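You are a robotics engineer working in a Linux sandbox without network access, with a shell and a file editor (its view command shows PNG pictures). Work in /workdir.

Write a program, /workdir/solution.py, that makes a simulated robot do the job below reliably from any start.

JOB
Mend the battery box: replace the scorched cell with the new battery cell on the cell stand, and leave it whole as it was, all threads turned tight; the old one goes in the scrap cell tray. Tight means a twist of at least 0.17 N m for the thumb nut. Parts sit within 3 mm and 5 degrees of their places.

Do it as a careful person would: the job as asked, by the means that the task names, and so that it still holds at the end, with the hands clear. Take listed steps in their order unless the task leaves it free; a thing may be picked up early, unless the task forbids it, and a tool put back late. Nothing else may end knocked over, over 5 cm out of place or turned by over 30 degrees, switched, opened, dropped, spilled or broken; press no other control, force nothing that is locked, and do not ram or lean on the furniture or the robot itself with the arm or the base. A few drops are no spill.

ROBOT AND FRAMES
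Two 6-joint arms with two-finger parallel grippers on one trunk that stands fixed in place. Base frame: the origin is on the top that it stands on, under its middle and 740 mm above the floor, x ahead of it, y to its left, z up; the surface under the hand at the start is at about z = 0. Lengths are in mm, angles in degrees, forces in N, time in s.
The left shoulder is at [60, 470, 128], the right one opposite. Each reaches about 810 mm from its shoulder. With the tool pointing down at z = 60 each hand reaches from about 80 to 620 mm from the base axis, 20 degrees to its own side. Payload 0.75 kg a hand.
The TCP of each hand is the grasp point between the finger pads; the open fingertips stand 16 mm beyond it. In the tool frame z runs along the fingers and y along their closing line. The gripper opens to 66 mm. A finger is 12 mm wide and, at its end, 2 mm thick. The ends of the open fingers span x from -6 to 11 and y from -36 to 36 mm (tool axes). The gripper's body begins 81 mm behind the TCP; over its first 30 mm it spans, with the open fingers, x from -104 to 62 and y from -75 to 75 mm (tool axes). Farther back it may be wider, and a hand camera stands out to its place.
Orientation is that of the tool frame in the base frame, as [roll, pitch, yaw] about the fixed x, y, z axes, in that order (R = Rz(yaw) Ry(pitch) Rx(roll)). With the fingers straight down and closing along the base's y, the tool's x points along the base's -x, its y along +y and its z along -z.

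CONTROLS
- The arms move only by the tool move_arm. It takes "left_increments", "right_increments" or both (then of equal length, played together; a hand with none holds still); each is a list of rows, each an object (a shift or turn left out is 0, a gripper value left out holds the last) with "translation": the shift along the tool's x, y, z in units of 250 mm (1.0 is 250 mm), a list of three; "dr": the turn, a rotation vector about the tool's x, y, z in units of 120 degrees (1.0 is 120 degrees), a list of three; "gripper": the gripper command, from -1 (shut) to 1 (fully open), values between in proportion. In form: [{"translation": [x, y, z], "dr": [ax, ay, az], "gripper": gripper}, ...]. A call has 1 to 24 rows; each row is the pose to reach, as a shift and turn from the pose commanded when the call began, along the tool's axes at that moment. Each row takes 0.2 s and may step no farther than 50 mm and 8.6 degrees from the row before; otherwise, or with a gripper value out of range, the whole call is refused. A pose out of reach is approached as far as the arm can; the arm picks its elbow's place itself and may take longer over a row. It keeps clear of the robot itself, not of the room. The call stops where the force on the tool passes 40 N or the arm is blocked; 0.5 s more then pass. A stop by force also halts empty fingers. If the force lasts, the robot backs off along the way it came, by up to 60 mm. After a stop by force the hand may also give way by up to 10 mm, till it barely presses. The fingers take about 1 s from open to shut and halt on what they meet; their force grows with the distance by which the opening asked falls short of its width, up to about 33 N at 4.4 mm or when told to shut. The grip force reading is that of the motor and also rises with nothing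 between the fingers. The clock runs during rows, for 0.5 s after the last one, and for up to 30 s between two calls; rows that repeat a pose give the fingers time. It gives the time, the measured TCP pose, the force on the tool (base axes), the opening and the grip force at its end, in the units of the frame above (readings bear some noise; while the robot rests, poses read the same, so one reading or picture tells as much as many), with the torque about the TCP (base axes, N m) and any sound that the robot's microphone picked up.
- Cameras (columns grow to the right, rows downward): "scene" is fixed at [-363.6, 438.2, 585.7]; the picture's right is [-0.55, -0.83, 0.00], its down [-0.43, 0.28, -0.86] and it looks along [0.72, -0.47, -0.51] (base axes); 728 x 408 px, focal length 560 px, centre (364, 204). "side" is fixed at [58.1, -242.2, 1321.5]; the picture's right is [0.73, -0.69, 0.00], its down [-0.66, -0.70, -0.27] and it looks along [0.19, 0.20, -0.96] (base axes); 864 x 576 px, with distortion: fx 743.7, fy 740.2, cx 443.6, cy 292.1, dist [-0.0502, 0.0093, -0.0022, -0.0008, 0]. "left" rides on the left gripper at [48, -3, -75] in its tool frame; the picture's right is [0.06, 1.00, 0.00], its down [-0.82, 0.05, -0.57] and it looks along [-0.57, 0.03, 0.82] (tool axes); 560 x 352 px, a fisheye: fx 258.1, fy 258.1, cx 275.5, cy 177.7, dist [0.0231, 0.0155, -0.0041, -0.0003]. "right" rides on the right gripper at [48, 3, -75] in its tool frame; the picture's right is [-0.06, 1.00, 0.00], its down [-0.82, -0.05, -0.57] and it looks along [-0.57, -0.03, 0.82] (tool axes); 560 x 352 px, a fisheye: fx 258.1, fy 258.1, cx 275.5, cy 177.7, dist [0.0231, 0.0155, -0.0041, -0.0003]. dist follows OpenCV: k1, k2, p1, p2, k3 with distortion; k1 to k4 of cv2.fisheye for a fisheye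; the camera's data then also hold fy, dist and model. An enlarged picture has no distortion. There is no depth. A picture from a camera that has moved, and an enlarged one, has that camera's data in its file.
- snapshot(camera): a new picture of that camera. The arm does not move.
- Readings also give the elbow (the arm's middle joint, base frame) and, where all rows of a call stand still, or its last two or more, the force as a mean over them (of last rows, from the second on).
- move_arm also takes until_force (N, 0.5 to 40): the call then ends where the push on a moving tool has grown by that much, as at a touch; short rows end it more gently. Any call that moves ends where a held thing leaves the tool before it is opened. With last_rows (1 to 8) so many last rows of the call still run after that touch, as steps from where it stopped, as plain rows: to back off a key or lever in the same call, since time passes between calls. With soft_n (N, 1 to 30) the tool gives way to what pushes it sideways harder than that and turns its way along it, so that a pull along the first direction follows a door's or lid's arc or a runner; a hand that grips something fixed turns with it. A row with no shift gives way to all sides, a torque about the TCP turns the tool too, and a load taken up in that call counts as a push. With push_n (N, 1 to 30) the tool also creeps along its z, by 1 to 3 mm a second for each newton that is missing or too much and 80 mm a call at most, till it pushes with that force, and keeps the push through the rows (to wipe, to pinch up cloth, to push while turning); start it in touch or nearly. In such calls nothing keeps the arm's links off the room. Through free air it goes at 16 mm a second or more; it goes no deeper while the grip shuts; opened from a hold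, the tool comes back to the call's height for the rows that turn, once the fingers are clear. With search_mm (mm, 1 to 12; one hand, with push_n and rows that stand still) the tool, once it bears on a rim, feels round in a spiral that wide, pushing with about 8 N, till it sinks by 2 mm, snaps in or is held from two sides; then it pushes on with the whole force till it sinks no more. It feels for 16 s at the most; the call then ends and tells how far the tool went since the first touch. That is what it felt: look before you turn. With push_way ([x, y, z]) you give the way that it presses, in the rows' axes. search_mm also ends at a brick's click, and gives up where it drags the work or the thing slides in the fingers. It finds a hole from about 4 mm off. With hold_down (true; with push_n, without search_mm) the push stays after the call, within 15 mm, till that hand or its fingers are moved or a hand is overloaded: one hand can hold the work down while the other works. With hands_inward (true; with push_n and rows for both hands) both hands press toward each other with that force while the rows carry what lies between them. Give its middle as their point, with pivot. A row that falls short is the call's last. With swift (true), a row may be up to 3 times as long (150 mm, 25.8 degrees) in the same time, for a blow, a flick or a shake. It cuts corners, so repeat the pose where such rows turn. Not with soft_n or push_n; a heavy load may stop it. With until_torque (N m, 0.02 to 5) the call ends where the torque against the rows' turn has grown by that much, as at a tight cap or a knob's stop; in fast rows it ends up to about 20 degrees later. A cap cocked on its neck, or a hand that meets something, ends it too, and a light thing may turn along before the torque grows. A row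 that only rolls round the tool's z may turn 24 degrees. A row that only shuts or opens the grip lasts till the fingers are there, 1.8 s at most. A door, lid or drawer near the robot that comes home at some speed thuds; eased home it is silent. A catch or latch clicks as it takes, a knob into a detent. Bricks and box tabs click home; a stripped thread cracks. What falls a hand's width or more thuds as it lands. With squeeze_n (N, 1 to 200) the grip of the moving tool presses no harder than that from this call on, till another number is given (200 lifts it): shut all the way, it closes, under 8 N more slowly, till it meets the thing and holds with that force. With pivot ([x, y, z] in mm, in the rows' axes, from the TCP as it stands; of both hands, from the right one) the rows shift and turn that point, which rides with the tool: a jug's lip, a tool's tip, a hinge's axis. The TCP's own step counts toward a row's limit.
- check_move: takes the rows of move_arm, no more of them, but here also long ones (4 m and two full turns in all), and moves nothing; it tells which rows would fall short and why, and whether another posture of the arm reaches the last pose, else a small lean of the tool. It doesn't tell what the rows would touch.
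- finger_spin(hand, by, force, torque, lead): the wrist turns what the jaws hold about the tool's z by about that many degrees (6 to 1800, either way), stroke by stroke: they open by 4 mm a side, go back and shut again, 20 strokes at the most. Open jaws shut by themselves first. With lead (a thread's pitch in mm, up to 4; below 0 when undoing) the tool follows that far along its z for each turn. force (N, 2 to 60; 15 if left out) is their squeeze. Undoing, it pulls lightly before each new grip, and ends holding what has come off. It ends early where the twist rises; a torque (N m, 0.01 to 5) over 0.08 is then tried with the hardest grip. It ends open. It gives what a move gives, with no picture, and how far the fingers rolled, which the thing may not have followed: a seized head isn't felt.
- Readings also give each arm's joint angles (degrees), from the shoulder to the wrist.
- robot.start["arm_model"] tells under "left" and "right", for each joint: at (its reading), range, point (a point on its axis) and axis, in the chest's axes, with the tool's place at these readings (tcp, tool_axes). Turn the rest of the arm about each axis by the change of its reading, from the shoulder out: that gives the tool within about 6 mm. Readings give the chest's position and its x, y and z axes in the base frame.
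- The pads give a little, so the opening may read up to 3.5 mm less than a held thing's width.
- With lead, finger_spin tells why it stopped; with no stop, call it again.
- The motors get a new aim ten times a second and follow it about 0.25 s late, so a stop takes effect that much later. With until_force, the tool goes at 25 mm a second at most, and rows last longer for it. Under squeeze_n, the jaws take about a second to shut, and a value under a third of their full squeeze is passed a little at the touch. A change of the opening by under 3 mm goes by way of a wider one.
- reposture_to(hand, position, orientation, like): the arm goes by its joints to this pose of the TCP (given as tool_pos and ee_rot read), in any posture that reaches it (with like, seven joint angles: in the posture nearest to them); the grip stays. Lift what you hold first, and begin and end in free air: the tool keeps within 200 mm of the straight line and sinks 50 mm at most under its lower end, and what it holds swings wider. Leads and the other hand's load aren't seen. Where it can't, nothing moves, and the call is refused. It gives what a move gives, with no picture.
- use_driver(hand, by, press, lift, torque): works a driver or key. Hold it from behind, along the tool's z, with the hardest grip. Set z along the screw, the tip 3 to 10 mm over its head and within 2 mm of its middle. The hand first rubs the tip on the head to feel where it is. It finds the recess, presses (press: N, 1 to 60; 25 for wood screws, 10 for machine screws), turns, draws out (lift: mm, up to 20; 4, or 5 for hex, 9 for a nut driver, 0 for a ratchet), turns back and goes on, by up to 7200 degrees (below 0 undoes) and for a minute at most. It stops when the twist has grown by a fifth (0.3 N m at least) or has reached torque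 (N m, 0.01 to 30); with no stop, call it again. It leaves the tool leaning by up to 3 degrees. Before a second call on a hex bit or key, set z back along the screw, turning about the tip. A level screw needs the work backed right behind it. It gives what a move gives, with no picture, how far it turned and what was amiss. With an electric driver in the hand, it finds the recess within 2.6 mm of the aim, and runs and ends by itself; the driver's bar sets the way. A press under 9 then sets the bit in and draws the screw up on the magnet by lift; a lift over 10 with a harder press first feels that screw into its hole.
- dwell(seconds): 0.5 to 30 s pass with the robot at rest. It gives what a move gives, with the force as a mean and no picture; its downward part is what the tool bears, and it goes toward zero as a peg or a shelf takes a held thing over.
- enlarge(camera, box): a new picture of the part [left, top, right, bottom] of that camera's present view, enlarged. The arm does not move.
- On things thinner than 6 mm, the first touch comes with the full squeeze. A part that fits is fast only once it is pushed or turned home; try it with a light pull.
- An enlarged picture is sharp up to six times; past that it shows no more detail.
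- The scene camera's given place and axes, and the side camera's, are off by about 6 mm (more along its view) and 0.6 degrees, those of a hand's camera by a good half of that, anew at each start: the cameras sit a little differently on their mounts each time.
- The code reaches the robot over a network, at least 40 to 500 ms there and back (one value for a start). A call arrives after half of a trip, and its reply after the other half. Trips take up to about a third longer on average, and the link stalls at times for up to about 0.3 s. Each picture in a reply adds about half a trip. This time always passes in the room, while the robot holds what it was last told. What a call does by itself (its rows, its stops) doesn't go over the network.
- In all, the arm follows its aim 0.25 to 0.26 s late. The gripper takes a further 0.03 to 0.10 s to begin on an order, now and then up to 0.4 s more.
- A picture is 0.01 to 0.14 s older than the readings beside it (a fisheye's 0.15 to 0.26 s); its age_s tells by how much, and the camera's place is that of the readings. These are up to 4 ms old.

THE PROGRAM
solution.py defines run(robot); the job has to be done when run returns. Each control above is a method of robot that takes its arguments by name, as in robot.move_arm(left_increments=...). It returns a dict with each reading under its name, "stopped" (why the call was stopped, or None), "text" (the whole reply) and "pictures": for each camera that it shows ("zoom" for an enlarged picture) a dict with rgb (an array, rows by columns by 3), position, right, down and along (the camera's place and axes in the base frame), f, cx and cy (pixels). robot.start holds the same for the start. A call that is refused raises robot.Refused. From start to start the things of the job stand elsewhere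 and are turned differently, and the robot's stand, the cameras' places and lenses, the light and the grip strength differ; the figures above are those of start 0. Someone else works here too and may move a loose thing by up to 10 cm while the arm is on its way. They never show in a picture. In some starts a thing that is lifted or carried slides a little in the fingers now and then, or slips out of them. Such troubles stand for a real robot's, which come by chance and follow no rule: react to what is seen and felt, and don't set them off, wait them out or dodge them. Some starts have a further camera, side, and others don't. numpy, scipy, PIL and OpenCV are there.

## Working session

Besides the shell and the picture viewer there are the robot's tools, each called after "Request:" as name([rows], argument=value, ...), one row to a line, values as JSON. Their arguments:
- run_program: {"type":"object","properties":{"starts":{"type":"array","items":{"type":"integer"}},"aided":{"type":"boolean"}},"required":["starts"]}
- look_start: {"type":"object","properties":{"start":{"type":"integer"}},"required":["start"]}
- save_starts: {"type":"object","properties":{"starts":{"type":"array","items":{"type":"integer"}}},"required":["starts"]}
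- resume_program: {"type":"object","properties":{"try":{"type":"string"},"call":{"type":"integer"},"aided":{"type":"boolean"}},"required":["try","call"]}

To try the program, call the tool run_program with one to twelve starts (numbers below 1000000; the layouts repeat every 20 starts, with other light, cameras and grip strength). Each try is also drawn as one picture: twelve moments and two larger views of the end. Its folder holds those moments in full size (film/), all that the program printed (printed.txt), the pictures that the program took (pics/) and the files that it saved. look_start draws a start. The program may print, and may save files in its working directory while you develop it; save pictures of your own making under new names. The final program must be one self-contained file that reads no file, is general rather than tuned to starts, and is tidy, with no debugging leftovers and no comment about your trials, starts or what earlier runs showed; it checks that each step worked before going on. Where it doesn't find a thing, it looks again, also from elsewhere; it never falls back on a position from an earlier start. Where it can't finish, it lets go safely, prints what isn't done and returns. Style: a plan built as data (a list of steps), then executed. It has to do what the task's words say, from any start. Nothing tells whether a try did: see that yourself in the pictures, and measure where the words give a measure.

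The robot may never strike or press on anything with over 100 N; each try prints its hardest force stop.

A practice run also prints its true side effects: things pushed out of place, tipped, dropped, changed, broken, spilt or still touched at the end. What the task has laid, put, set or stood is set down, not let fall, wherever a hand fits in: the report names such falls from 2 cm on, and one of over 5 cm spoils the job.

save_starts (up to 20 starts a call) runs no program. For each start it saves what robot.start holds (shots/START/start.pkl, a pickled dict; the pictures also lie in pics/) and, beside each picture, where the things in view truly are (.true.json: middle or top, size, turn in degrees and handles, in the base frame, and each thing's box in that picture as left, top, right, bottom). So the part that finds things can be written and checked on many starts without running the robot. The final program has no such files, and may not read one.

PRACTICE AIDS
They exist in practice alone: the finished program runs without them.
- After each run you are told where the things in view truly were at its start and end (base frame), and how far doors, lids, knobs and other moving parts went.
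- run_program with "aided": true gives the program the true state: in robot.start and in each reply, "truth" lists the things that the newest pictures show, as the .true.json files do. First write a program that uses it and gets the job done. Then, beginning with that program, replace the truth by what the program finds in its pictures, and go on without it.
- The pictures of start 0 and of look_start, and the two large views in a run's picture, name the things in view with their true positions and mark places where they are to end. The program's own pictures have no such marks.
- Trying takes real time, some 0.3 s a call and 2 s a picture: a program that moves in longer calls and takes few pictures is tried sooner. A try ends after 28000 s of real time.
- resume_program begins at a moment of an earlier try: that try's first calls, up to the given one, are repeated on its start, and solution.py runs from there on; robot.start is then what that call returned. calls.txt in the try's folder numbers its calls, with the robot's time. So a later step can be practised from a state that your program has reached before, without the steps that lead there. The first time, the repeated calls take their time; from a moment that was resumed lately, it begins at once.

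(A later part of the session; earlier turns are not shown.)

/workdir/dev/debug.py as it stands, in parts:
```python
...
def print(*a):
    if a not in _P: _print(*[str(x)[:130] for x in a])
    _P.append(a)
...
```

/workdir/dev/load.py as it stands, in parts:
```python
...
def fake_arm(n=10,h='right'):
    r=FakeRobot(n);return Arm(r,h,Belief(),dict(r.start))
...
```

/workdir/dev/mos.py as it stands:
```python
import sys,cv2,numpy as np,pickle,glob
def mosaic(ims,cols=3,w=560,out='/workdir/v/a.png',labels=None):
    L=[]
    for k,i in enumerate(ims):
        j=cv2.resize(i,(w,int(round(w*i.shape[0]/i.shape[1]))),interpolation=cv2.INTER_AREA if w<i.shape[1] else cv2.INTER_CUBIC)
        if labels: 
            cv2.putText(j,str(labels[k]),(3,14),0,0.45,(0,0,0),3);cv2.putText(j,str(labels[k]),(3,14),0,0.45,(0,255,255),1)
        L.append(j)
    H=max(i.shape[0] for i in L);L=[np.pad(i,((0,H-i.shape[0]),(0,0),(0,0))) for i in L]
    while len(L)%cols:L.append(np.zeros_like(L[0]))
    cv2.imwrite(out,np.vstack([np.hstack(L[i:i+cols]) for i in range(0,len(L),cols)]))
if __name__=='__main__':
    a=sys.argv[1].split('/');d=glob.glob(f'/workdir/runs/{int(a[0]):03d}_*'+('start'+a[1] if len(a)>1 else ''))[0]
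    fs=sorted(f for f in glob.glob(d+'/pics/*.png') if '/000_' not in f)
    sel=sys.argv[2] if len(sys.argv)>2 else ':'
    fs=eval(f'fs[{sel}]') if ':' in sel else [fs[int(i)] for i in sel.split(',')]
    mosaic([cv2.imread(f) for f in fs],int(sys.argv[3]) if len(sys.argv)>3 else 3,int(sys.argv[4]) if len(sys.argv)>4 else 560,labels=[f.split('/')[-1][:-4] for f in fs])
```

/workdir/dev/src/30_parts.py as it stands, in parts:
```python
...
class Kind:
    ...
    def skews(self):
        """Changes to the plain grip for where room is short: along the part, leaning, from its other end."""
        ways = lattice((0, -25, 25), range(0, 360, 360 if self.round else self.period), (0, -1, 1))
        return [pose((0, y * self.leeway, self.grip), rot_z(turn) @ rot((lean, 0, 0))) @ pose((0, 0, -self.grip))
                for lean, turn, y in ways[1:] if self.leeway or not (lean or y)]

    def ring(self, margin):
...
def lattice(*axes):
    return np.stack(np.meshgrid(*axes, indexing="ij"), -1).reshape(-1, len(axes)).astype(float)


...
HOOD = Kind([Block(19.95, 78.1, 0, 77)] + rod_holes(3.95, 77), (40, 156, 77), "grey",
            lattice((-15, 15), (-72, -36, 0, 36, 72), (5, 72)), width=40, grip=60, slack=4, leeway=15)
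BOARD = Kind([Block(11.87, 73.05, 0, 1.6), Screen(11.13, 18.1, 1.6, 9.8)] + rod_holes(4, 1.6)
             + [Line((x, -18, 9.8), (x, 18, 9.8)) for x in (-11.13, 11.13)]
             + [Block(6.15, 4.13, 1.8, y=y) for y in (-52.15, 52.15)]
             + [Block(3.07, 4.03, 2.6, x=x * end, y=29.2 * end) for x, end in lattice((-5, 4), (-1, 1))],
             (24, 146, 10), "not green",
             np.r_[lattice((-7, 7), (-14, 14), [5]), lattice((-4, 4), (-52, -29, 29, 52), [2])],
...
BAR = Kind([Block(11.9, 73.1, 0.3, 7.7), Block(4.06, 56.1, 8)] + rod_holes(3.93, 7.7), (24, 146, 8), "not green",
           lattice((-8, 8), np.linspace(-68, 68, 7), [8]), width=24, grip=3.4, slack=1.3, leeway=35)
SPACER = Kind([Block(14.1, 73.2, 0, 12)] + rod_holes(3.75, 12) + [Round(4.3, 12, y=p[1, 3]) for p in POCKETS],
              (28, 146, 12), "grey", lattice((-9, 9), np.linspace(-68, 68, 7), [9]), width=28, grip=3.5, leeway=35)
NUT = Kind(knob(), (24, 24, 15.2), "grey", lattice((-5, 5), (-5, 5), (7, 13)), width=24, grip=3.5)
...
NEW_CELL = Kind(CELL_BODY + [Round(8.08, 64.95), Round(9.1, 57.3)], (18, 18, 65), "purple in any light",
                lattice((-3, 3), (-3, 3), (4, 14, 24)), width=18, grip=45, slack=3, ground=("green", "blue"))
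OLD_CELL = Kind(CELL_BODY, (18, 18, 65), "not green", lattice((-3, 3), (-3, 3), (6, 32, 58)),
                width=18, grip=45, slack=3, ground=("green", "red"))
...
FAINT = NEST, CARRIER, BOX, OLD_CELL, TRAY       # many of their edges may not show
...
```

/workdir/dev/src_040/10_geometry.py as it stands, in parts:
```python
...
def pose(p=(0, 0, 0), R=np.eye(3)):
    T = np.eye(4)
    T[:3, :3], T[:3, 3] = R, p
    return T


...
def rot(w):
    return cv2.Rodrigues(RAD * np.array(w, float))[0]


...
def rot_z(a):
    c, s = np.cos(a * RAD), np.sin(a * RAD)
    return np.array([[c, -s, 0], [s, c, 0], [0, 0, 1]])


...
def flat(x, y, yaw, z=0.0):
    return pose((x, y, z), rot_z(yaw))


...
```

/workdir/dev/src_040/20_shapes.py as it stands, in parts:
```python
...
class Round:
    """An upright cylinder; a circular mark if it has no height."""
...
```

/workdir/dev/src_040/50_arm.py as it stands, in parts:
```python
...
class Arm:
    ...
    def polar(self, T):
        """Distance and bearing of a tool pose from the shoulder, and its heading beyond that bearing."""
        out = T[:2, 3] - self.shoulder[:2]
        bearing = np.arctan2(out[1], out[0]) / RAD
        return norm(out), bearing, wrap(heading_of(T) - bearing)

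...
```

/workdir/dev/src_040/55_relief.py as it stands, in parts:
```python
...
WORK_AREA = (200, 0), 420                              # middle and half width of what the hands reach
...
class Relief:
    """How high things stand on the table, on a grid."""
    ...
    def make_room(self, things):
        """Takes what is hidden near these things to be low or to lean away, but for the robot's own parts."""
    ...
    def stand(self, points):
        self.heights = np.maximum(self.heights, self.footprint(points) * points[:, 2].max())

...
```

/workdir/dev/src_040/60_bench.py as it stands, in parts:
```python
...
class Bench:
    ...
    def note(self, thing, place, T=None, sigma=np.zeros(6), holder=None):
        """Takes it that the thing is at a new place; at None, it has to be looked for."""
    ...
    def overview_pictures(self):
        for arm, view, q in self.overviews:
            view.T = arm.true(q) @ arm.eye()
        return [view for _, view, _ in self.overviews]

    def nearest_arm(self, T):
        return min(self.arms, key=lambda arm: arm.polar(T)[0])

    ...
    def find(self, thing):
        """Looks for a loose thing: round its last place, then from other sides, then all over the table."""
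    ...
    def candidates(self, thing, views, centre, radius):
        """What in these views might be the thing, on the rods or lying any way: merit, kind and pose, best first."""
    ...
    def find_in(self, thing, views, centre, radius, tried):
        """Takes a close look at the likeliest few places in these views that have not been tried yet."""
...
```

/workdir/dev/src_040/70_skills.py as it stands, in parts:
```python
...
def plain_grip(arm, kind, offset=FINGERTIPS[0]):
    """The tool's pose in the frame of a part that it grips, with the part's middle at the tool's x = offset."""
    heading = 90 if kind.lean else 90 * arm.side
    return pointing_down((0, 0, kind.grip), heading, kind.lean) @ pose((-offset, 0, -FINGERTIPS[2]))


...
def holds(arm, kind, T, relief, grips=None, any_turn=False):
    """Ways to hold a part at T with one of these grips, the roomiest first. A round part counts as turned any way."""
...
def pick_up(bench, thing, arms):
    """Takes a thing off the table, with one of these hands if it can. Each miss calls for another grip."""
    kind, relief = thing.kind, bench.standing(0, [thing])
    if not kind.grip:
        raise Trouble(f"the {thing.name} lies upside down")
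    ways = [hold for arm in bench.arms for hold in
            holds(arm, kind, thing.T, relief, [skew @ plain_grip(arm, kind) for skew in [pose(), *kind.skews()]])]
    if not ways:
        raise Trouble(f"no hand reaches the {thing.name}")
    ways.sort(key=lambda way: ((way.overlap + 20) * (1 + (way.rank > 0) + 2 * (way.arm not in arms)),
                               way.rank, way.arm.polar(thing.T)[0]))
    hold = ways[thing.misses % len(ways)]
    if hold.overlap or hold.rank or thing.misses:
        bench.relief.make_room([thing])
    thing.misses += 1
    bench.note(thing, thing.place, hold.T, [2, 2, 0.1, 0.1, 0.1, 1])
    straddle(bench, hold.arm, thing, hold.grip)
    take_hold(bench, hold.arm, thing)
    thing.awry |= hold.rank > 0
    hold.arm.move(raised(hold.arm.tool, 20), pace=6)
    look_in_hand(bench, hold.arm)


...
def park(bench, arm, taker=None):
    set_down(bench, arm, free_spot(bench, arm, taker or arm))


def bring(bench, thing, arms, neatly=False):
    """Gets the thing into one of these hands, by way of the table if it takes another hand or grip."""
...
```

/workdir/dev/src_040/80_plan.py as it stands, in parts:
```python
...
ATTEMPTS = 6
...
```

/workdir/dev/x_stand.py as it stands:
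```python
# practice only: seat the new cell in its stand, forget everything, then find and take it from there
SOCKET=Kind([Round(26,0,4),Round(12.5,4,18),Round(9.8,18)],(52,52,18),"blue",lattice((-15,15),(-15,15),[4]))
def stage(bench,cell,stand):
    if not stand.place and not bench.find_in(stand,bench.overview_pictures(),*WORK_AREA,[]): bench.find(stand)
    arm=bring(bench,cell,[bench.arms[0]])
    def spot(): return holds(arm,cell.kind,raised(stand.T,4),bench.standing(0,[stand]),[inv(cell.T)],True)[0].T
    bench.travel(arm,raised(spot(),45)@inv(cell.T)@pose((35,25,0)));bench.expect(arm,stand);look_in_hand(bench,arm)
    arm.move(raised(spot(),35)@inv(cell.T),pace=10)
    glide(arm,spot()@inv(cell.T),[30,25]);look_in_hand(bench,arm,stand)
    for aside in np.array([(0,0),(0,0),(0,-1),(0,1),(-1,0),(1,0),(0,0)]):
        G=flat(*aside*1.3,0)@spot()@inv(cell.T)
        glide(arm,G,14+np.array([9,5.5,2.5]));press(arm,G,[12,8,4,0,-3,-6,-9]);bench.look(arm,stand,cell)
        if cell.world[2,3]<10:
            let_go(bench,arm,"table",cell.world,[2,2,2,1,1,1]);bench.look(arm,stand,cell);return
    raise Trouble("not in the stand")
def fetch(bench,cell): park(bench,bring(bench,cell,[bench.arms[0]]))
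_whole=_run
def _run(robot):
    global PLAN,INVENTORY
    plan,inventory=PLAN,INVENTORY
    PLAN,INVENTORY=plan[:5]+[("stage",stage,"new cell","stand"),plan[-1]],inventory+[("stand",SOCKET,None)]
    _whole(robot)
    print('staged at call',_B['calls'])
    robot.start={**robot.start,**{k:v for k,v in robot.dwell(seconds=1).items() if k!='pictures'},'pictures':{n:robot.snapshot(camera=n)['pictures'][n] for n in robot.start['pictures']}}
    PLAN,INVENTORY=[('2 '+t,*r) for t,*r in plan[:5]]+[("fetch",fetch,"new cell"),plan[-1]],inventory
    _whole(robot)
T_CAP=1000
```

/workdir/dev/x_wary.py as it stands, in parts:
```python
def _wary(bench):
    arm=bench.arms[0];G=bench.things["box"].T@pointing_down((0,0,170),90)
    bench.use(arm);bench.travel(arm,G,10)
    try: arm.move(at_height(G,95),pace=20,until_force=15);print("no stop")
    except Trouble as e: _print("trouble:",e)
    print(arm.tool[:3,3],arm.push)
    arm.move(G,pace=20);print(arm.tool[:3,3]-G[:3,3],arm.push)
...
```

```bash
cd /workdir && for s in 3008 3012 3018; do echo "#### $s"; grep -nE "==|cands|stand|new cell|TROUBLE|hold " runs/041_start$s/log.txt | awk '/== stage/{p=1} p' | grep -vE "== 2 (raise|find the batt|look|set)|> (find|identify|press)" | cut -c1-215 | tail -32; done
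```

```text
#### 3008
90: 240.6 c152   hold [0. 0. 0. 0. 0. 0.] overlap 0
91: 240.6 c152   > straddle right new cell
94: 247.5 c156     p56 r new cell table ok 0.97 n426 [ 3.1  2.5  0.7  0.4  0.1 -0.1] at [ 225.1 -113.6    0. ] tilt 0.1  TRUE [ 233. -103.   33.] tilt 0 yaw 39.0 d [-2.4 -6.  -0.5]
99: 258.1 c165     p57 r new cell table ok 0.93 n422 [-0.5  0.7  0.2  0.1  0.  -0. ] at [ 224.5 -113.8    0. ] tilt 0.1  TRUE [ 233. -103.   33.] tilt 0 yaw 39.0 d [-3.1 -6.2 -0.5]
100: 258.1 c165   > take_hold right new cell
102: 262.6 c169   p58 r new cell hand ok 0.87 n285 [ 0.9  0.   0.3  0.1 -0.9 -0. ] at [ 223.8 -116.1   18.2] tilt 0.6 in [ 3.3 -0.9 61.4] TRUE [ 232. -105.   51.] tilt 1 yaw 40.0 d [-2.9 -6.8 -0.3]
106: 274.7 c175 p59 r stand table ok 0.68/0.68 n311 [-0.1 -0.9 -1.1 -0.1 -0.1  0. ] at [  33.4 -280.6   -0. ] tilt 0.1  
107: 276.3 c177 p60 r new cell hand ok 0.89 n281 [-0.  -0.  -0.1 -0.1  0.2 -0. ] at [  -2.1 -303.8   50. ] tilt 0.6 in [ 3.3 -0.9 61.4] TRUE [  16. -304.   80.] tilt 1 yaw -48.0 d [-12.6   5.2   2.5]
111: 282.0 c182 p61 r stand table ok 0.69/0.71 n460 [-0.   0.2 -0.2  0.1 -0.1  0.1] at [  33.2 -280.7   -0. ] tilt 0.1  
112: 282.0 c182 p61 r new cell hand ok 0.84 n272 [-0.1  0.  -0.1 -0.   0.1  0. ] at [  32.7 -280.5   28.4] tilt 0.3 in [ 3.3 -0.8 61.5] TRUE [  50. -279.   58.] tilt 1 yaw -48.0 d [-11.7   3.3   2.9]
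121: 290.4 c191 p62 r stand table ok 0.62/0.63 n499 [ 0.   0.3  0.   0.1 -0.1  0. ] at [  33.  -280.7   -0. ] tilt 0.1  
122: 290.4 c191 p62 r new cell hand ok 0.85 n210 [-0.1 -0.3  0.  -0.3  0.1  0. ] at [  32.3 -280.6    6.1] tilt 0.2 in [ 3.6 -0.7 61.5] TRUE [  49. -279.   36.] tilt 0 yaw -48.0 d [-11.2   3.    2.6]
125: 296.5 c196 p63 r stand table ok 0.61/0.64 n545 [ 0.1  0.6 -0.2  0.1 -0.1  0.1] at [  32.8 -280.5   -0. ] tilt 0.1  
126: 296.5 c196 p63 r new cell table ok 0.96 n356 [-0.2 -0.1  0.1 -0.3  0.1 -0. ] at [  32.1 -280.7    6.2] tilt 0.5  TRUE [  49. -279.   37.] tilt 0 yaw -48.0 d [-11.2   3.2   1.7]
127: 296.5 c196 == take the hands clear cpu 49
178: 464.2 c316 == 2 find the new cell and the scrap tray cpu 70
180: 464.2 c316   cands [(1.0, 0, [103.0, 287.0, 0.0], -3, 0), (0.85, 0, [105.0, 264.0, 5.0], -3, 1), (0.8, 0, [102.0, 279.0, -3.0], -3, 0)]
183: 473.7 c319     cands [(1.0, 0, [104.0, 287.0, -1.0], -3, 0), (1.0, 0, [104.0, 287.0, -1.0], -3, 0), (1.0, 0, [104.0, 287.0, -1.0], -3, 0)]
186: 476.7 c321   cands [(0.7, 0, [37.0, -280.0, 0.0], 0, 0), (0.68, 1, [33.0, -307.0, -1.0], -178, 0), (0.63, 0, [32.0, -276.0, 5.0], 0, 0)]
190: 493.2 c326     cands [(0.9, 0, [34.0, -279.0, 4.0], -1, 0), (0.15, 1, [11.0, -278.0, -1.0], 87, 0), (0.12, 1, [30.0, -255.0, -1.0], 7, 0)]
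191: 496.3 c328     p109 r new cell table ok 0.92 n424 [ 0.2  0.   0.2  0.1 -0.   0. ] at [  33.9 -279.2    3.6] tilt 0.4  TRUE [  49. -279.   37.] tilt 0 yaw -48.0 d [-9.4  3.5 -0.9]
192: 496.3 c328 == fetch cpu 81
193: 496.3 c328 > pick_up new cell
194: 496.3 c328   hold [0. 0. 0. 0. 0. 0.] overlap 0
195: 496.3 c328   > straddle right new cell
198: 501.7 c332     p110 r new cell table ok 0.88 n426 [ 0.1 -0.7  0.2 -0.2  0.  -0. ] at [  34.  -279.1    3.6] tilt 0.4  TRUE [  49. -279.   37.] tilt 0 yaw -48.0 d [-9.3  3.5 -0.9]
203: 513.6 c343     p111 r new cell table ok 0.83 n422 [-0.5 -0.4  0.5 -0.   0.   0. ] at [  33.6 -279.2    3.6] tilt 0.4  TRUE [  49. -279.   37.] tilt 0 yaw -48.0 d [-9.7  3.4 -0.9]
204: 513.6 c343   > take_hold right new cell
206: 517.9 c347   p112 r new cell hand ok 0.90 n282 [ 0.  -0.2  0.4  0.   0.   0. ] at [  32.3 -280.9   24.8] tilt 0.6 in [ 4.9 -0.  60.5] TRUE [  48. -280.   58.] tilt 0 yaw -49.0 d [-10.    2.6  -0.7]
209: 522.6 c350   p113 r new cell hand ok 0.89 n282 [-0.  -0.2  0.4  0.  -0.   0. ] at [  97.6 -191.1   28.7] tilt 0.6 in [ 4.9 -0.  60.4] TRUE [ 110. -187.   61.] tilt 1 yaw -48.0 d [-6.5  0.   0.2]
220: 535.6 c362   p114 r new cell table ok 0.96 n422 [ 0.2  0.4  0.4  0.3 -0.  -0. ] at [ 100.6 -189.     0. ] tilt 0.0  TRUE [ 113. -185.   33.] tilt 0 yaw -49.0 d [-6.7 -0.1 -0.5]
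221: 535.6 c362 == take the hands clear cpu 83
#### 3012
71: 170.3 c124   hold [0. 0. 0. 0. 0. 0.] overlap 0
72: 170.3 c124   > straddle right new cell
74: 174.3 c127     p47 r new cell table ok 0.95 n426 [-0.1 -0.3  1.2  0.1  0.  -0.1] at [ 329. -268.    0.] tilt 0.1  TRUE [ 339. -268.   33.] tilt 0 yaw -19.0 d [ 0.6  0.3 -0.5]
79: 186.5 c139     p48 r new cell table ok 0.96 n420 [ 0.1 -0.4  0.7 -0.1 -0.  -0. ] at [ 329.1 -267.9    0. ] tilt 0.0  TRUE [ 339. -268.   33.] tilt 0 yaw -19.0 d [ 0.8  0.4 -0.5]
80: 186.5 c139   > take_hold right new cell
82: 190.5 c143   p49 r new cell hand ok 0.95 n278 [-0.2 -0.1  0.9  0.1  0.1 -0. ] at [ 327.9 -269.    20.7] tilt 0.3 in [ 4.2  0.2 59.3] TRUE [ 338. -270.   53.] tilt 0 yaw -19.0 d [0.5 1.2 0.2]
85: 196.1 c147 p50 r stand table ok 0.79/0.79 n221 [ 0.1 -0.7 -1.5 -0.1  0.   0. ] at [ 241.2 -329.3   -0. ] tilt 0.0  
86: 197.5 c149 p51 r new cell hand ok 0.95 n277 [ 0.  -0.2  0.2 -0.  -0.1  0. ] at [ 197.1 -325.2   47.2] tilt 0.6 in [ 4.3  0.1 59.2] TRUE [ 207. -326.   78.] tilt 1 yaw -41.0 d [1.1 1.2 1.7]
90: 202.4 c154 p52 r stand table ok 0.72/0.75 n446 [-0.3  0.1 -1.3 -0.1  0.   0.1] at [ 241.  -328.9   -0. ] tilt 0.1  
91: 202.4 c154 p52 r new cell hand ok 0.83 n268 [ 0.  0. -0. -0. -0.  0.] at [ 242.1 -328.3   30.1] tilt 0.1 in [ 4.3  0.1 59.2] TRUE [ 251. -329.   61.] tilt 0 yaw -42.0 d [1.7 1.  1.6]
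100: 210.7 c163 p53 r stand table ok 0.66/0.67 n476 [ 0.1 -0.1 -0.1  0.  -0.   0. ] at [ 241.  -329.1   -0. ] tilt 0.1  
101: 210.7 c163 p53 r new cell hand ok 0.81/0.81 n204 [-0.  -0.4  0.1 -0.3 -0.  -0. ] at [ 240.7 -329.1    5.7] tilt 0.0 in [ 4.6  0.1 59.2] TRUE [ 250. -330.   36.] tilt 0 yaw -41.0 d [1.3 1.3 2.2]
104: 217.0 c168 p54 r stand table ok 0.68/0.70 n535 [ 0.2  0.2  0.4  0.1 -0.1 -0. ] at [ 240.7 -329.3   -0. ] tilt 0.1  
105: 217.0 c168 p54 r new cell table ok 0.95 n355 [ 0.  -0.4  0.4 -0.5  0.1 -0. ] at [ 240.5 -329.2    5.9] tilt 0.6  TRUE [ 251. -329.   37.] tilt 0 yaw -41.0 d [0.5 0.3 1.4]
106: 217.0 c168 == take the hands clear cpu 28
154: 349.9 c278 == 2 find the new cell and the scrap tray cpu 37
156: 349.9 c278   cands [(0.88, 0, [279.0, 240.0, 1.0], 0, 0), (0.79, 0, [280.0, 247.0, 0.0], 0, 1), (0.78, 0, [277.0, 237.0, 3.0], 0, 1)]
159: 357.5 c281     cands [(1.0, 0, [280.0, 239.0, 1.0], 0, 0), (0.49, 0, [300.0, 259.0, -1.0], -90, 1), (0.4, 0, [260.0, 259.0, 1.0], 90, 1)]
162: 360.5 c283   cands [(0.73, 0, [242.0, -326.0, 1.0], 0, 0), (0.72, 1, [233.0, -374.0, 2.0], 171, 0), (0.7, 0, [241.0, -327.0, -0.0], 0, 0)]
166: 371.9 c287     cands [(0.88, 0, [240.0, -329.0, 4.0], 4, 0), (0.28, 1, [246.0, -324.0, -3.0], -46, 0), (0.15, 1, [228.0, -312.0, 0.0], 45, 0)]
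167: 374.9 c289     p97 r new cell table ok 0.89 n426 [-0.3  0.   0.4  0.1 -0.1 -0. ] at [ 239.9 -329.     4.3] tilt 0.2  TRUE [ 251. -329.   37.] tilt 0 yaw -41.0 d [-0.5 -0.1 -0.2]
168: 374.9 c289 == fetch cpu 48
169: 374.9 c289 > pick_up new cell
170: 374.9 c289   hold [0. 0. 0. 0. 0. 0.] overlap 0
171: 374.9 c289   > straddle right new cell
174: 379.3 c293     p98 r new cell table ok 0.89 n426 [ 0.4 -0.3  0.2  0.  -0.1  0. ] at [ 239.9 -329.3    4.3] tilt 0.2  TRUE [ 251. -329.   37.] tilt 0 yaw -41.0 d [-0.5 -0.3 -0.2]
179: 390.9 c304     p99 r new cell table ok 0.91 n420 [ 0.2 -0.1  0.1  0.  -0.1  0. ] at [ 239.8 -329.3    4.3] tilt 0.2  TRUE [ 251. -329.   37.] tilt 0 yaw -41.0 d [-0.6 -0.4 -0.2]
180: 390.9 c304   > take_hold right new cell
182: 395.0 c308   p100 r new cell hand ok 0.95 n280 [ 1.2  0.2  0.2  0.1 -1.2 -0. ] at [ 239.5 -329.3   25.8] tilt 1.1 in [ 2.6 -1.1 61. ] TRUE [ 249. -329.   58.] tilt 1 yaw -41.0 d [0.5 0.1 0.3]
185: 400.4 c311   p101 r new cell hand ok 0.94 n279 [-0.1 -0.1  0.3  0.   0.   0. ] at [ 220.6 -152.3   26.9] tilt 0.7 in [ 2.6 -1.1 60.9] TRUE [ 231. -151.   59.] tilt 1 yaw -25.0 d [ 0.1 -0.9  0.4]
196: 412.7 c323   p102 r new cell table ok 0.95 n420 [-0.3 -0.4  0.8 -0.1  0.1 -0. ] at [ 219.7 -149.5    0. ] tilt 0.0  TRUE [ 230. -149.   33.] tilt 0 yaw -25.0 d [ 0.2 -0.6 -0.5]
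197: 412.7 c323 == take the hands clear cpu 50
#### 3018
118: 290.2 c170   hold [0. 0. 0. 0. 0. 0.] overlap 0
119: 290.2 c170   > straddle right new cell
121: 294.9 c173     p60 r new cell table ok 0.94 n426 [-0.1  0.2  1.1  0.1  0.  -0. ] at [ 178.1 -152.8    0. ] tilt 0.0  TRUE [ 180. -148.   33.] tilt 0 yaw 8.0 d [-1.5  0.4 -0.5]
126: 308.1 c183     p61 r new cell table ok 0.93 n422 [-0.   0.2  0.5 -0.   0.  -0. ] at [ 178.2 -152.5    0. ] tilt 0.0  TRUE [ 180. -148.   33.] tilt 0 yaw 8.0 d [-1.4  0.7 -0.5]
127: 308.1 c183   > take_hold right new cell
129: 313.1 c187   p62 r new cell hand ok 0.85 n279 [ 0.1 -0.1  0.4  0.  -0.1 -0. ] at [ 177.7 -154.6   19.7] tilt 0.2 in [ 3.6 -0.1 61.1] TRUE [ 180. -150.   52.] tilt 0 yaw 8.0 d [-1.9  0.7  0.2]
132: 320.1 c191 p63 r stand table ok 0.71/0.72 n236 [ 0.2  0.2 -1.1 -0.   0.1 -0. ] at [ 147.1 -232.9   -0. ] tilt 0.0  
133: 321.9 c193 p64 r new cell hand ok 0.90 n279 [ 0.  -0.1  0.2  0.  -0.   0. ] at [ 111.2 -259.6   46.4] tilt 0.7 in [ 3.6 -0.1 61. ] TRUE [ 114. -256.   77.] tilt 1 yaw 9.0 d [-2.4  2.   1.9]
137: 328.5 c198 p65 r stand table ok 0.73/0.75 n459 [ 0.  -0.1 -0.4 -0.  -0.1  0.1] at [ 146.8 -233.1   -0. ] tilt 0.1  
138: 328.5 c198 p65 r new cell hand ok 0.84 n270 [ 0.  -0.   0.  -0.1  0.  -0. ] at [ 146.7 -232.4   27.5] tilt 0.2 in [ 3.6 -0.1 61. ] TRUE [ 150. -229.   58.] tilt 0 yaw 9.0 d [-2.9  1.8  2. ]
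147: 338.1 c207 p66 r stand table ok 0.64/0.66 n490 [ 0.  -0.1 -0.4 -0.  -0.1  0. ] at [ 146.6 -233.3   -0. ] tilt 0.1  
148: 338.1 c207 p66 r new cell hand ok 0.82 n209 [-0.1 -0.6  0.2 -0.5  0.   0. ] at [ 146.2 -233.1    5.5] tilt 0.8 in [ 4.2 -0.1 60.9] TRUE [ 150. -229.   36.] tilt 0 yaw 9.0 d [-3.2  1.5  2. ]
151: 345.0 c212 p67 r stand table ok 0.66/0.67 n537 [ 0.3  0.2  0.   0.1 -0.1  0. ] at [ 146.8 -233.4   -0. ] tilt 0.1  
152: 345.0 c212 p67 r new cell table ok 0.95 n356 [ 0.3 -0.3  0.2  0.1  0.   0. ] at [ 146.4 -233.4    5.6] tilt 0.7  TRUE [ 150. -229.   37.] tilt 0 yaw 9.0 d [-3.1  1.2  1.1]
153: 345.0 c212 == take the hands clear cpu 42
198: 494.1 c316 == 2 find the new cell and the scrap tray cpu 52
200: 494.1 c316   cands [(0.97, 0, [312.0, 42.0, 1.0], -4, 1), (0.77, 0, [309.0, 38.0, -1.0], -5, 1), (0.75, 0, [293.0, 65.0, 2.0], -94, 1)]
203: 501.9 c319     cands [(0.96, 0, [309.0, 44.0, 1.0], -5, 1), (0.96, 0, [309.0, 44.0, 1.0], -5, 1), (0.6, 0, [288.0, 66.0, 4.0], -94, 1)]
206: 504.8 c321   cands [(0.85, 0, [146.0, -233.0, 1.0], 0, 0), (0.7, 0, [147.0, -230.0, 6.0], 0, 1), (0.67, 1, [148.0, -262.0, -1.0], -169, 0)]
210: 518.4 c325     cands [(0.89, 0, [147.0, -233.0, 5.0], 0, 0), (0.29, 1, [150.0, -226.0, -1.0], -22, 0), (0.26, 1, [129.0, -218.0, -1.0], 63, 0)]
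211: 521.8 c327     p108 r new cell table ok 0.88 n426 [-0.1 -0.1  0.2  0.1 -0.  -0. ] at [ 146.6 -233.5    4.7] tilt 0.1  TRUE [ 150. -229.   37.] tilt 0 yaw 9.0 d [-3.3  0.7  0.2]
212: 521.8 c327 == fetch cpu 63
213: 521.8 c327 > pick_up new cell
214: 521.8 c327   hold [0. 0. 0. 0. 0. 0.] overlap 0
215: 521.8 c327   > straddle right new cell
218: 527.0 c331     p109 r new cell table ok 0.86 n424 [-0.1 -0.  -0.1 -0.1 -0.   0. ] at [ 146.6 -233.3    4.7] tilt 0.1  TRUE [ 150. -229.   37.] tilt 0 yaw 9.0 d [-3.3  0.8  0.2]
223: 541.7 c343     p110 r new cell table ok 0.81 n422 [ 0.1  0.4 -0.6 -0.  -0.   0. ] at [ 146.7 -233.     4.7] tilt 0.1  TRUE [ 150. -229.   37.] tilt 0 yaw 9.0 d [-3.2  1.2  0.2]
224: 541.7 c343   > take_hold right new cell
226: 546.5 c347   p111 r new cell hand ok 0.89 n281 [ 0.1  0.2 -0.   0.2  0.1  0. ] at [ 147.  -233.1   26.7] tilt 0.5 in [ 3.3 -0.1 61.5] TRUE [ 150. -229.   59.] tilt 0 yaw 9.0 d [-2.9  0.9  0.2]
229: 550.9 c350   p112 r new cell hand ok 0.87 n281 [ 0.   0.  -0.2 -0.  -0.   0. ] at [ 179.5 -162.1   27.8] tilt 0.4 in [ 3.3 -0.1 61.6] TRUE [ 182. -157.   60.] tilt 1 yaw 9.0 d [-2.3  0.3  0.3]
239: 564.4 c361   p113 r new cell table ok 0.96 n422 [ 0.1  0.2  0.9  0.2 -0.1  0. ] at [ 180.2 -159.3    0. ] tilt 0.0  TRUE [ 182. -154.   33.] tilt 0 yaw 10.0 d [-1.7 -0.1 -0.5]
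240: 564.4 c361 == take the hands clear cpu 65
```

```bash
cd /workdir && for s in 3000 3002 3009; do echo "#### $s"; grep -E "==|cands" runs/041_start$s/log.txt | awk '/== stage/{p=1} p' | cut -c1-170 | head -6; done; cat dev/sh.py
```

```text
#### 3000
 182.1 c113 == stage cpu 25
 182.1 c113   cands [(0.83, 0, [246.0, -282.0, -2.0], 0, 0), (0.83, 0, [246.0, -282.0, -2.0], 0, 0), (0.83, 0, [246.0, -282.0, -3.0], 0, 0)]
 189.4 c116     cands [(0.61, 0, [245.0, -283.0, -3.0], 0, 1), (0.61, 0, [245.0, -283.0, -3.0], 0, 1), (0.61, 0, [245.0, -283.0, -3.0], 0, 1)]
 194.0 c119     cands [(0.58, 0, [245.0, -283.0, -3.0], 0, 1), (0.57, 0, [245.0, -283.0, -3.0], 1, 0), (0.13, 0, [242.0, -295.0, 1.0], 0, 1)]
 199.7 c122     cands [(0.59, 0, [245.0, -282.0, -3.0], 0, 0), (0.59, 0, [245.0, -282.0, -3.0], 0, 0), (0.51, 0, [245.0, -278.0, -9.0], 0, 2)]
 207.9 c126     cands []
#### 3002
 203.9 c114 == stage cpu 22
 203.9 c114   cands [(0.82, 0, [246.0, -226.0, 0.0], 0, 0), (0.8, 0, [249.0, -225.0, -3.0], 0, 0), (0.79, 0, [250.0, -227.0, -1.0], 0, 0)]
 209.9 c117     cands [(0.52, 0, [250.0, -225.0, -7.0], 0, 1), (0.51, 0, [249.0, -227.0, -3.0], 0, 1), (0.51, 0, [249.0, -227.0, -3.0], 0, 1)]
 215.6 c120     cands [(0.39, 0, [249.0, -227.0, -2.0], 0, 0), (0.39, 0, [249.0, -227.0, -2.0], 0, 0), (0.39, 0, [249.0, -227.0, -3.0], 0, 0)]
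 225.6 c124     cands [(0.05, 0, [-138.0, -145.0, 0.0], 0, 0), (0.05, 0, [-138.0, -121.0, 1.0], 0, 0), (0.05, 0, [-87.0, -121.0, -1.0], 0, 0)]
 236.8 c128     cands [(0.64, 0, [249.0, -225.0, -3.0], 0, 0), (0.62, 0, [249.0, -226.0, -1.0], 0, 0), (0.61, 0, [249.0, -226.0, -2.0], 0, 0)]
#### 3009
 207.1 c111 == stage cpu 20
 207.1 c111   cands [(0.83, 0, [145.0, -337.0, 0.0], 0, 0), (0.82, 0, [146.0, -337.0, 0.0], 0, 0), (0.79, 0, [146.0, -337.0, -1.0], 0, 0)]
 215.2 c114     cands [(0.47, 0, [145.0, -335.0, -1.0], 0, 0), (0.47, 0, [145.0, -335.0, -1.0], 0, 0), (0.24, 0, [132.0, -339.0, -3.0], 0, 1)]
 219.9 c117     cands [(0.53, 0, [145.0, -335.0, -1.0], 0, 0), (0.53, 0, [145.0, -335.0, -1.0], 0, 0), (0.11, 0, [108.0, -325.0, 3.0], 0, 0)]
 225.4 c120     cands [(0.52, 0, [145.0, -335.0, -1.0], 0, 0), (0.52, 0, [145.0, -335.0, -1.0], 0, 1), (0.3, 0, [145.0, -334.0, -1.0], 0, 1)]
 231.8 c123     cands [(0.45, 0, [144.0, -335.0, -1.0], -1, 0), (0.45, 0, [144.0, -335.0, -1.0], 0, 0), (0.44, 0, [144.0, -335.0, -1.0], 0, 0)]
# sh.py RUN[/start] sel cols w [raw]
import sys,pickle,glob,cv2,numpy as np
from mos import mosaic
a=sys.argv[1].split('/');d=glob.glob(f'/workdir/runs/{int(a[0]):03d}_*'+('start'+a[1] if len(a)>1 else ''))[0]
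L=pickle.load(open(d+'/pics.pkl','rb'));I=list(range(len(L)));sel=sys.argv[2]
I=eval(f'I[{sel}]') if ':' in sel else [int(i) for i in sel.split(',')]
ims=[]
for i in I:
    e=L[i];im=cv2.imdecode(e['jpg'],1)
    if len(sys.argv)<6:
        cv2.drawContours(im,cv2.findContours(cv2.imdecode(e['free'],0),cv2.RETR_LIST,cv2.CHAIN_APPROX_NONE)[0],-1,(255,128,0))
        for uv,c in zip(e['fits'],[(0,0,255),(255,0,255),(0,255,255),(255,255,0)]*4):
            uv=np.round(uv).astype(int);im[uv[:,1],uv[:,0]]=c;im[uv[:,1]+1,uv[:,0]]=c
    ims.append(im)
mosaic(ims,int(sys.argv[3]) if len(sys.argv)>3 else 3,int(sys.argv[4]) if len(sys.argv)>4 else 560,labels=[f"{i}{L[i]['tag']}" for i in I])
```

```bash
cd /workdir/dev && python3 - <<'E'
s=open('src/30_parts.py').read()
a='''        ways = lattice((0, -25, 25), range(0, 360, 360 if self.round else self.period), (0, -1, 1))
        return [pose((0, y * self.leeway, self.grip), rot_z(turn) @ rot((lean, 0, 0))) @ pose((0, 0, -self.grip))
                for lean, turn, y in ways[1:] if self.leeway or not (lean or y)]
'''
b='''        leans, shifts = (0, -25, 25) if self is self.upright else [0], (0, -1, 1) if self.leeway else [0]
        return [pose((0, y * self.leeway, self.grip), rot_z(turn) @ rot((lean, 0, 0))) @ pose((0, 0, -self.grip))
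                for lean, turn, y in lattice(leans, range(0, 360, 360 if self.round else self.period), shifts)[1:]]
'''
assert a in s;open('src/30_parts.py','w').write(s.replace(a,b))
E
cat > t51.py <<'E'
from load import *
a=fake_arm(4);R=Relief(np.zeros(Relief.SIZE))
class Th: kind=NUT;world=flat(300,0,0)
R.make_room([Th])
for kind,n in ((NEW_CELL,'cell'),(NUT,'nut')):
    grips=[s@plain_grip(a,kind) for s in [pose(),*kind.skews()]]
    for d in (110,120,130,140,146,155,165,180,200,540,560,580,600,620,640):
        T=flat(*(a.shoulder[:2]+d*rot_z(74 if d<300 else 50)[:2,0]),0);h=holds(a,kind,T,R,grips)
        print(n,d,[sum(x.rank==r for x in h) for r in range(3)],[(round(x.overlap),x.rank,round(a.polar(x.T@x.grip)[2])) for x in h[:3]])
print([len(k.skews()) for kk in (HOOD,BOARD,BAR,SPACER,NUT,NEW_CELL,OLD_CELL) for k in kk.lies])
E
python3 t51.py; python3 sh.py 41/3012 50,52,97,99 4 400
```

```text
cell 110 [0, 2, 0] [(89, 1, -4), (89, 1, 15)]
cell 120 [0, 3, 0] [(70, 1, -22), (86, 1, 15), (87, 1, -4)]
cell 130 [0, 4, 0] [(43, 1, -4), (43, 1, -22), (43, 1, 34)]
cell 140 [0, 5, 2] [(0, 1, 15), (13, 1, -4), (13, 1, 34)]
cell 146 [0, 6, 3] [(0, 1, -4), (0, 1, 15), (0, 1, -23)]
cell 155 [1, 8, 4] [(0, 0, -4), (0, 1, -4), (0, 1, 15)]
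cell 165 [2, 10, 6] [(0, 0, -4), (0, 0, 16), (0, 1, -4)]
cell 180 [13, 11, 7] [(0, 0, -4), (0, 0, 16), (0, 0, -24)]
cell 200 [15, 13, 9] [(0, 0, -4), (0, 0, 16), (0, 0, -24)]
cell 540 [15, 8, 11] [(0, 0, 0), (0, 0, -20), (0, 0, 20)]
cell 560 [11, 6, 9] [(0, 0, 0), (0, 0, -20), (0, 0, 20)]
cell 580 [0, 6, 9] [(0, 1, 99), (0, 1, -99), (0, 1, 119)]
cell 600 [0, 4, 7] [(0, 1, 119), (0, 1, -119), (0, 1, 139)]
cell 620 [0, 2, 5] [(0, 1, -139), (0, 1, 139), (0, 2, 0)]
cell 640 [0, 0, 3] [(0, 2, 0), (0, 2, -20), (0, 2, 20)]
nut 110 [0, 0, 0] []
nut 120 [0, 1, 0] [(416, 1, -4)]
nut 130 [0, 3, 0] [(167, 1, -4), (218, 1, 15), (253, 1, -22)]
nut 140 [0, 3, 0] [(0, 1, 15), (109, 1, -4), (121, 1, -22)]
nut 146 [0, 4, 1] [(0, 1, -4), (0, 1, 15), (0, 1, 34)]
nut 155 [0, 5, 2] [(0, 1, -4), (0, 1, 15), (0, 1, -23)]
nut 165 [1, 7, 4] [(0, 0, -4), (0, 1, -4), (0, 1, 15)]
nut 180 [2, 10, 6] [(0, 0, -4), (0, 0, 16), (0, 1, -4)]
nut 200 [15, 12, 8] [(0, 0, -4), (0, 0, 16), (0, 0, -24)]
nut 540 [15, 8, 11] [(0, 0, 0), (0, 0, -20), (0, 0, 20)]
nut 560 [15, 8, 9] [(0, 0, 0), (0, 0, -20), (0, 0, 20)]
nut 580 [4, 6, 9] [(0, 0, 60), (0, 0, -60), (0, 0, 80)]
nut 600 [0, 4, 7] [(0, 1, 119), (0, 1, -119), (0, 1, 139)]
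nut 620 [0, 2, 7] [(0, 1, -139), (0, 1, 139), (0, 2, 0)]
nut 640 [0, 0, 5] [(0, 2, 0), (0, 2, -20), (0, 2, 20)]
[17, 17, 17, 1, 17, 1, 2, 0, 0, 2, 0, 2, 1]
```

View /workdir/v/a.png

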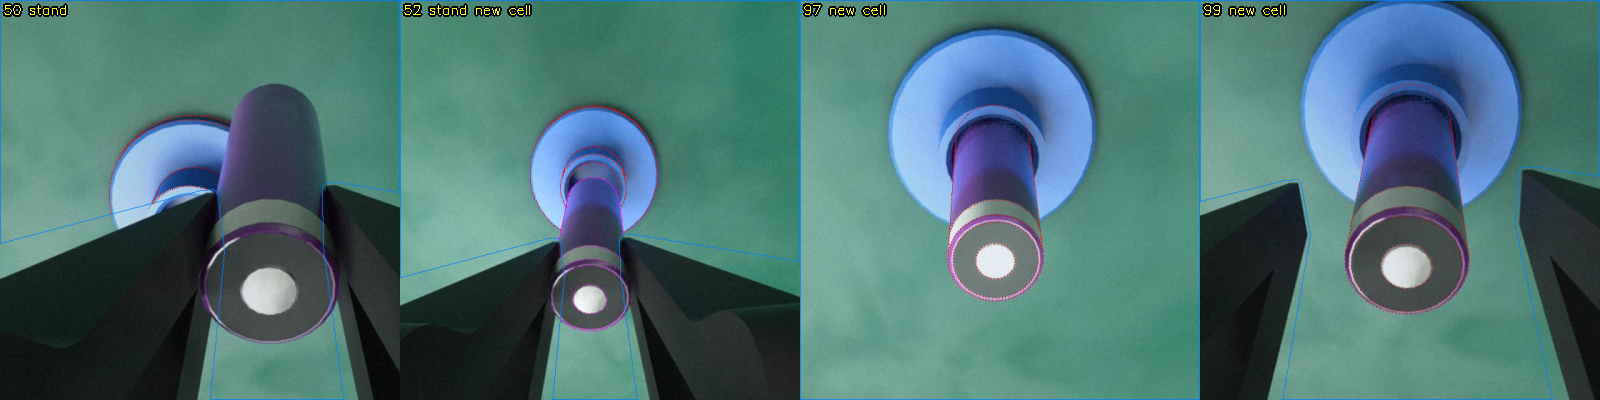

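```bash
cd /workdir/dev && python3 - <<'E'
s=open('src/70_skills.py').read()
a='''    ways.sort(key=lambda way: ((way.overlap + 20) * (1 + (way.rank > 0) + 2 * (way.arm not in arms)),
'''
b='''    askew = 4 if kind.round else 1      # there is room for the other hand to pass on a small part, but hardly a long one
    ways.sort(key=lambda way: ((way.overlap + 20) * (1 + askew * (way.rank > 0) + 2 * (way.arm not in arms)),
'''
b=b.replace("# there is room for the other hand to pass on a small part, but hardly a long one","# the other hand passes on a small part more easily than a long one")
assert a in s;open('src/70_skills.py','w').write(s.replace(a,b))
s=open('x_stand.py').read()
s=s.replace('''    if not stand.place and not bench.find_in(stand,bench.overview_pictures(),*WORK_AREA,[]): bench.find(stand)
    arm=bring(bench,cell,[bench.arms[0]])
''','''    arm=bench.arms[0]
    if not stand.place:
        T=bench.candidates(stand,bench.overview_pictures(),*WORK_AREA)[0][2];bench.note(stand,"table",flat(*T[:2,3],0),[4,4,.1,.1,.1,1])
    if not cell.holder: leaning(bench,cell,arm,int(arm.polar(stand.T)[0]<160))
''').replace('def stage(','''FAINT=FAINT+(SOCKET,)
def leaning(bench,thing,arm,rank):
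    global holds
    plain=holds;holds=lambda a,*r,**k:[h for h in plain(a,*r,**k) if h.rank==rank and a is arm]
    try:
        if not thing.place: bench.find(thing)
        pick_up(bench,thing,[arm])
    finally: holds=plain
def lean_nut(rank):
    def f(bench,nut):
        if not nut.holder: leaning(bench,nut,bench.nearest_arm(nut.T),rank)
        park(bench,nut.holder)
    return f
def stage(''').replace("park(bench,bring(bench,cell,[bench.arms[0]]))","park(bench,bring(bench,cell,[bench.arms[0]],neatly=True))")
s=s.replace('[("fetch",fetch,"new cell"),plan[-1]]','[("fetch",fetch,"new cell"),plan[6],("lean1",lean_nut(1),"right nut"),("lean2",lean_nut(2),"right nut"),("lean cell",lean_nut(2),"new cell"),plan[-1]]').replace("T_CAP=1000","T_CAP=1000;ATTEMPTS=3")
s=s.replace("Round(26,0,4),Round(12.5,4,18),Round(9.8,18)","Round(26,4),Round(12.5,18)")
open('x_stand.py','w').write(s)
E
./mk.sh "$(cat x_stand.py)"
```

```text
1964 solution.py
```

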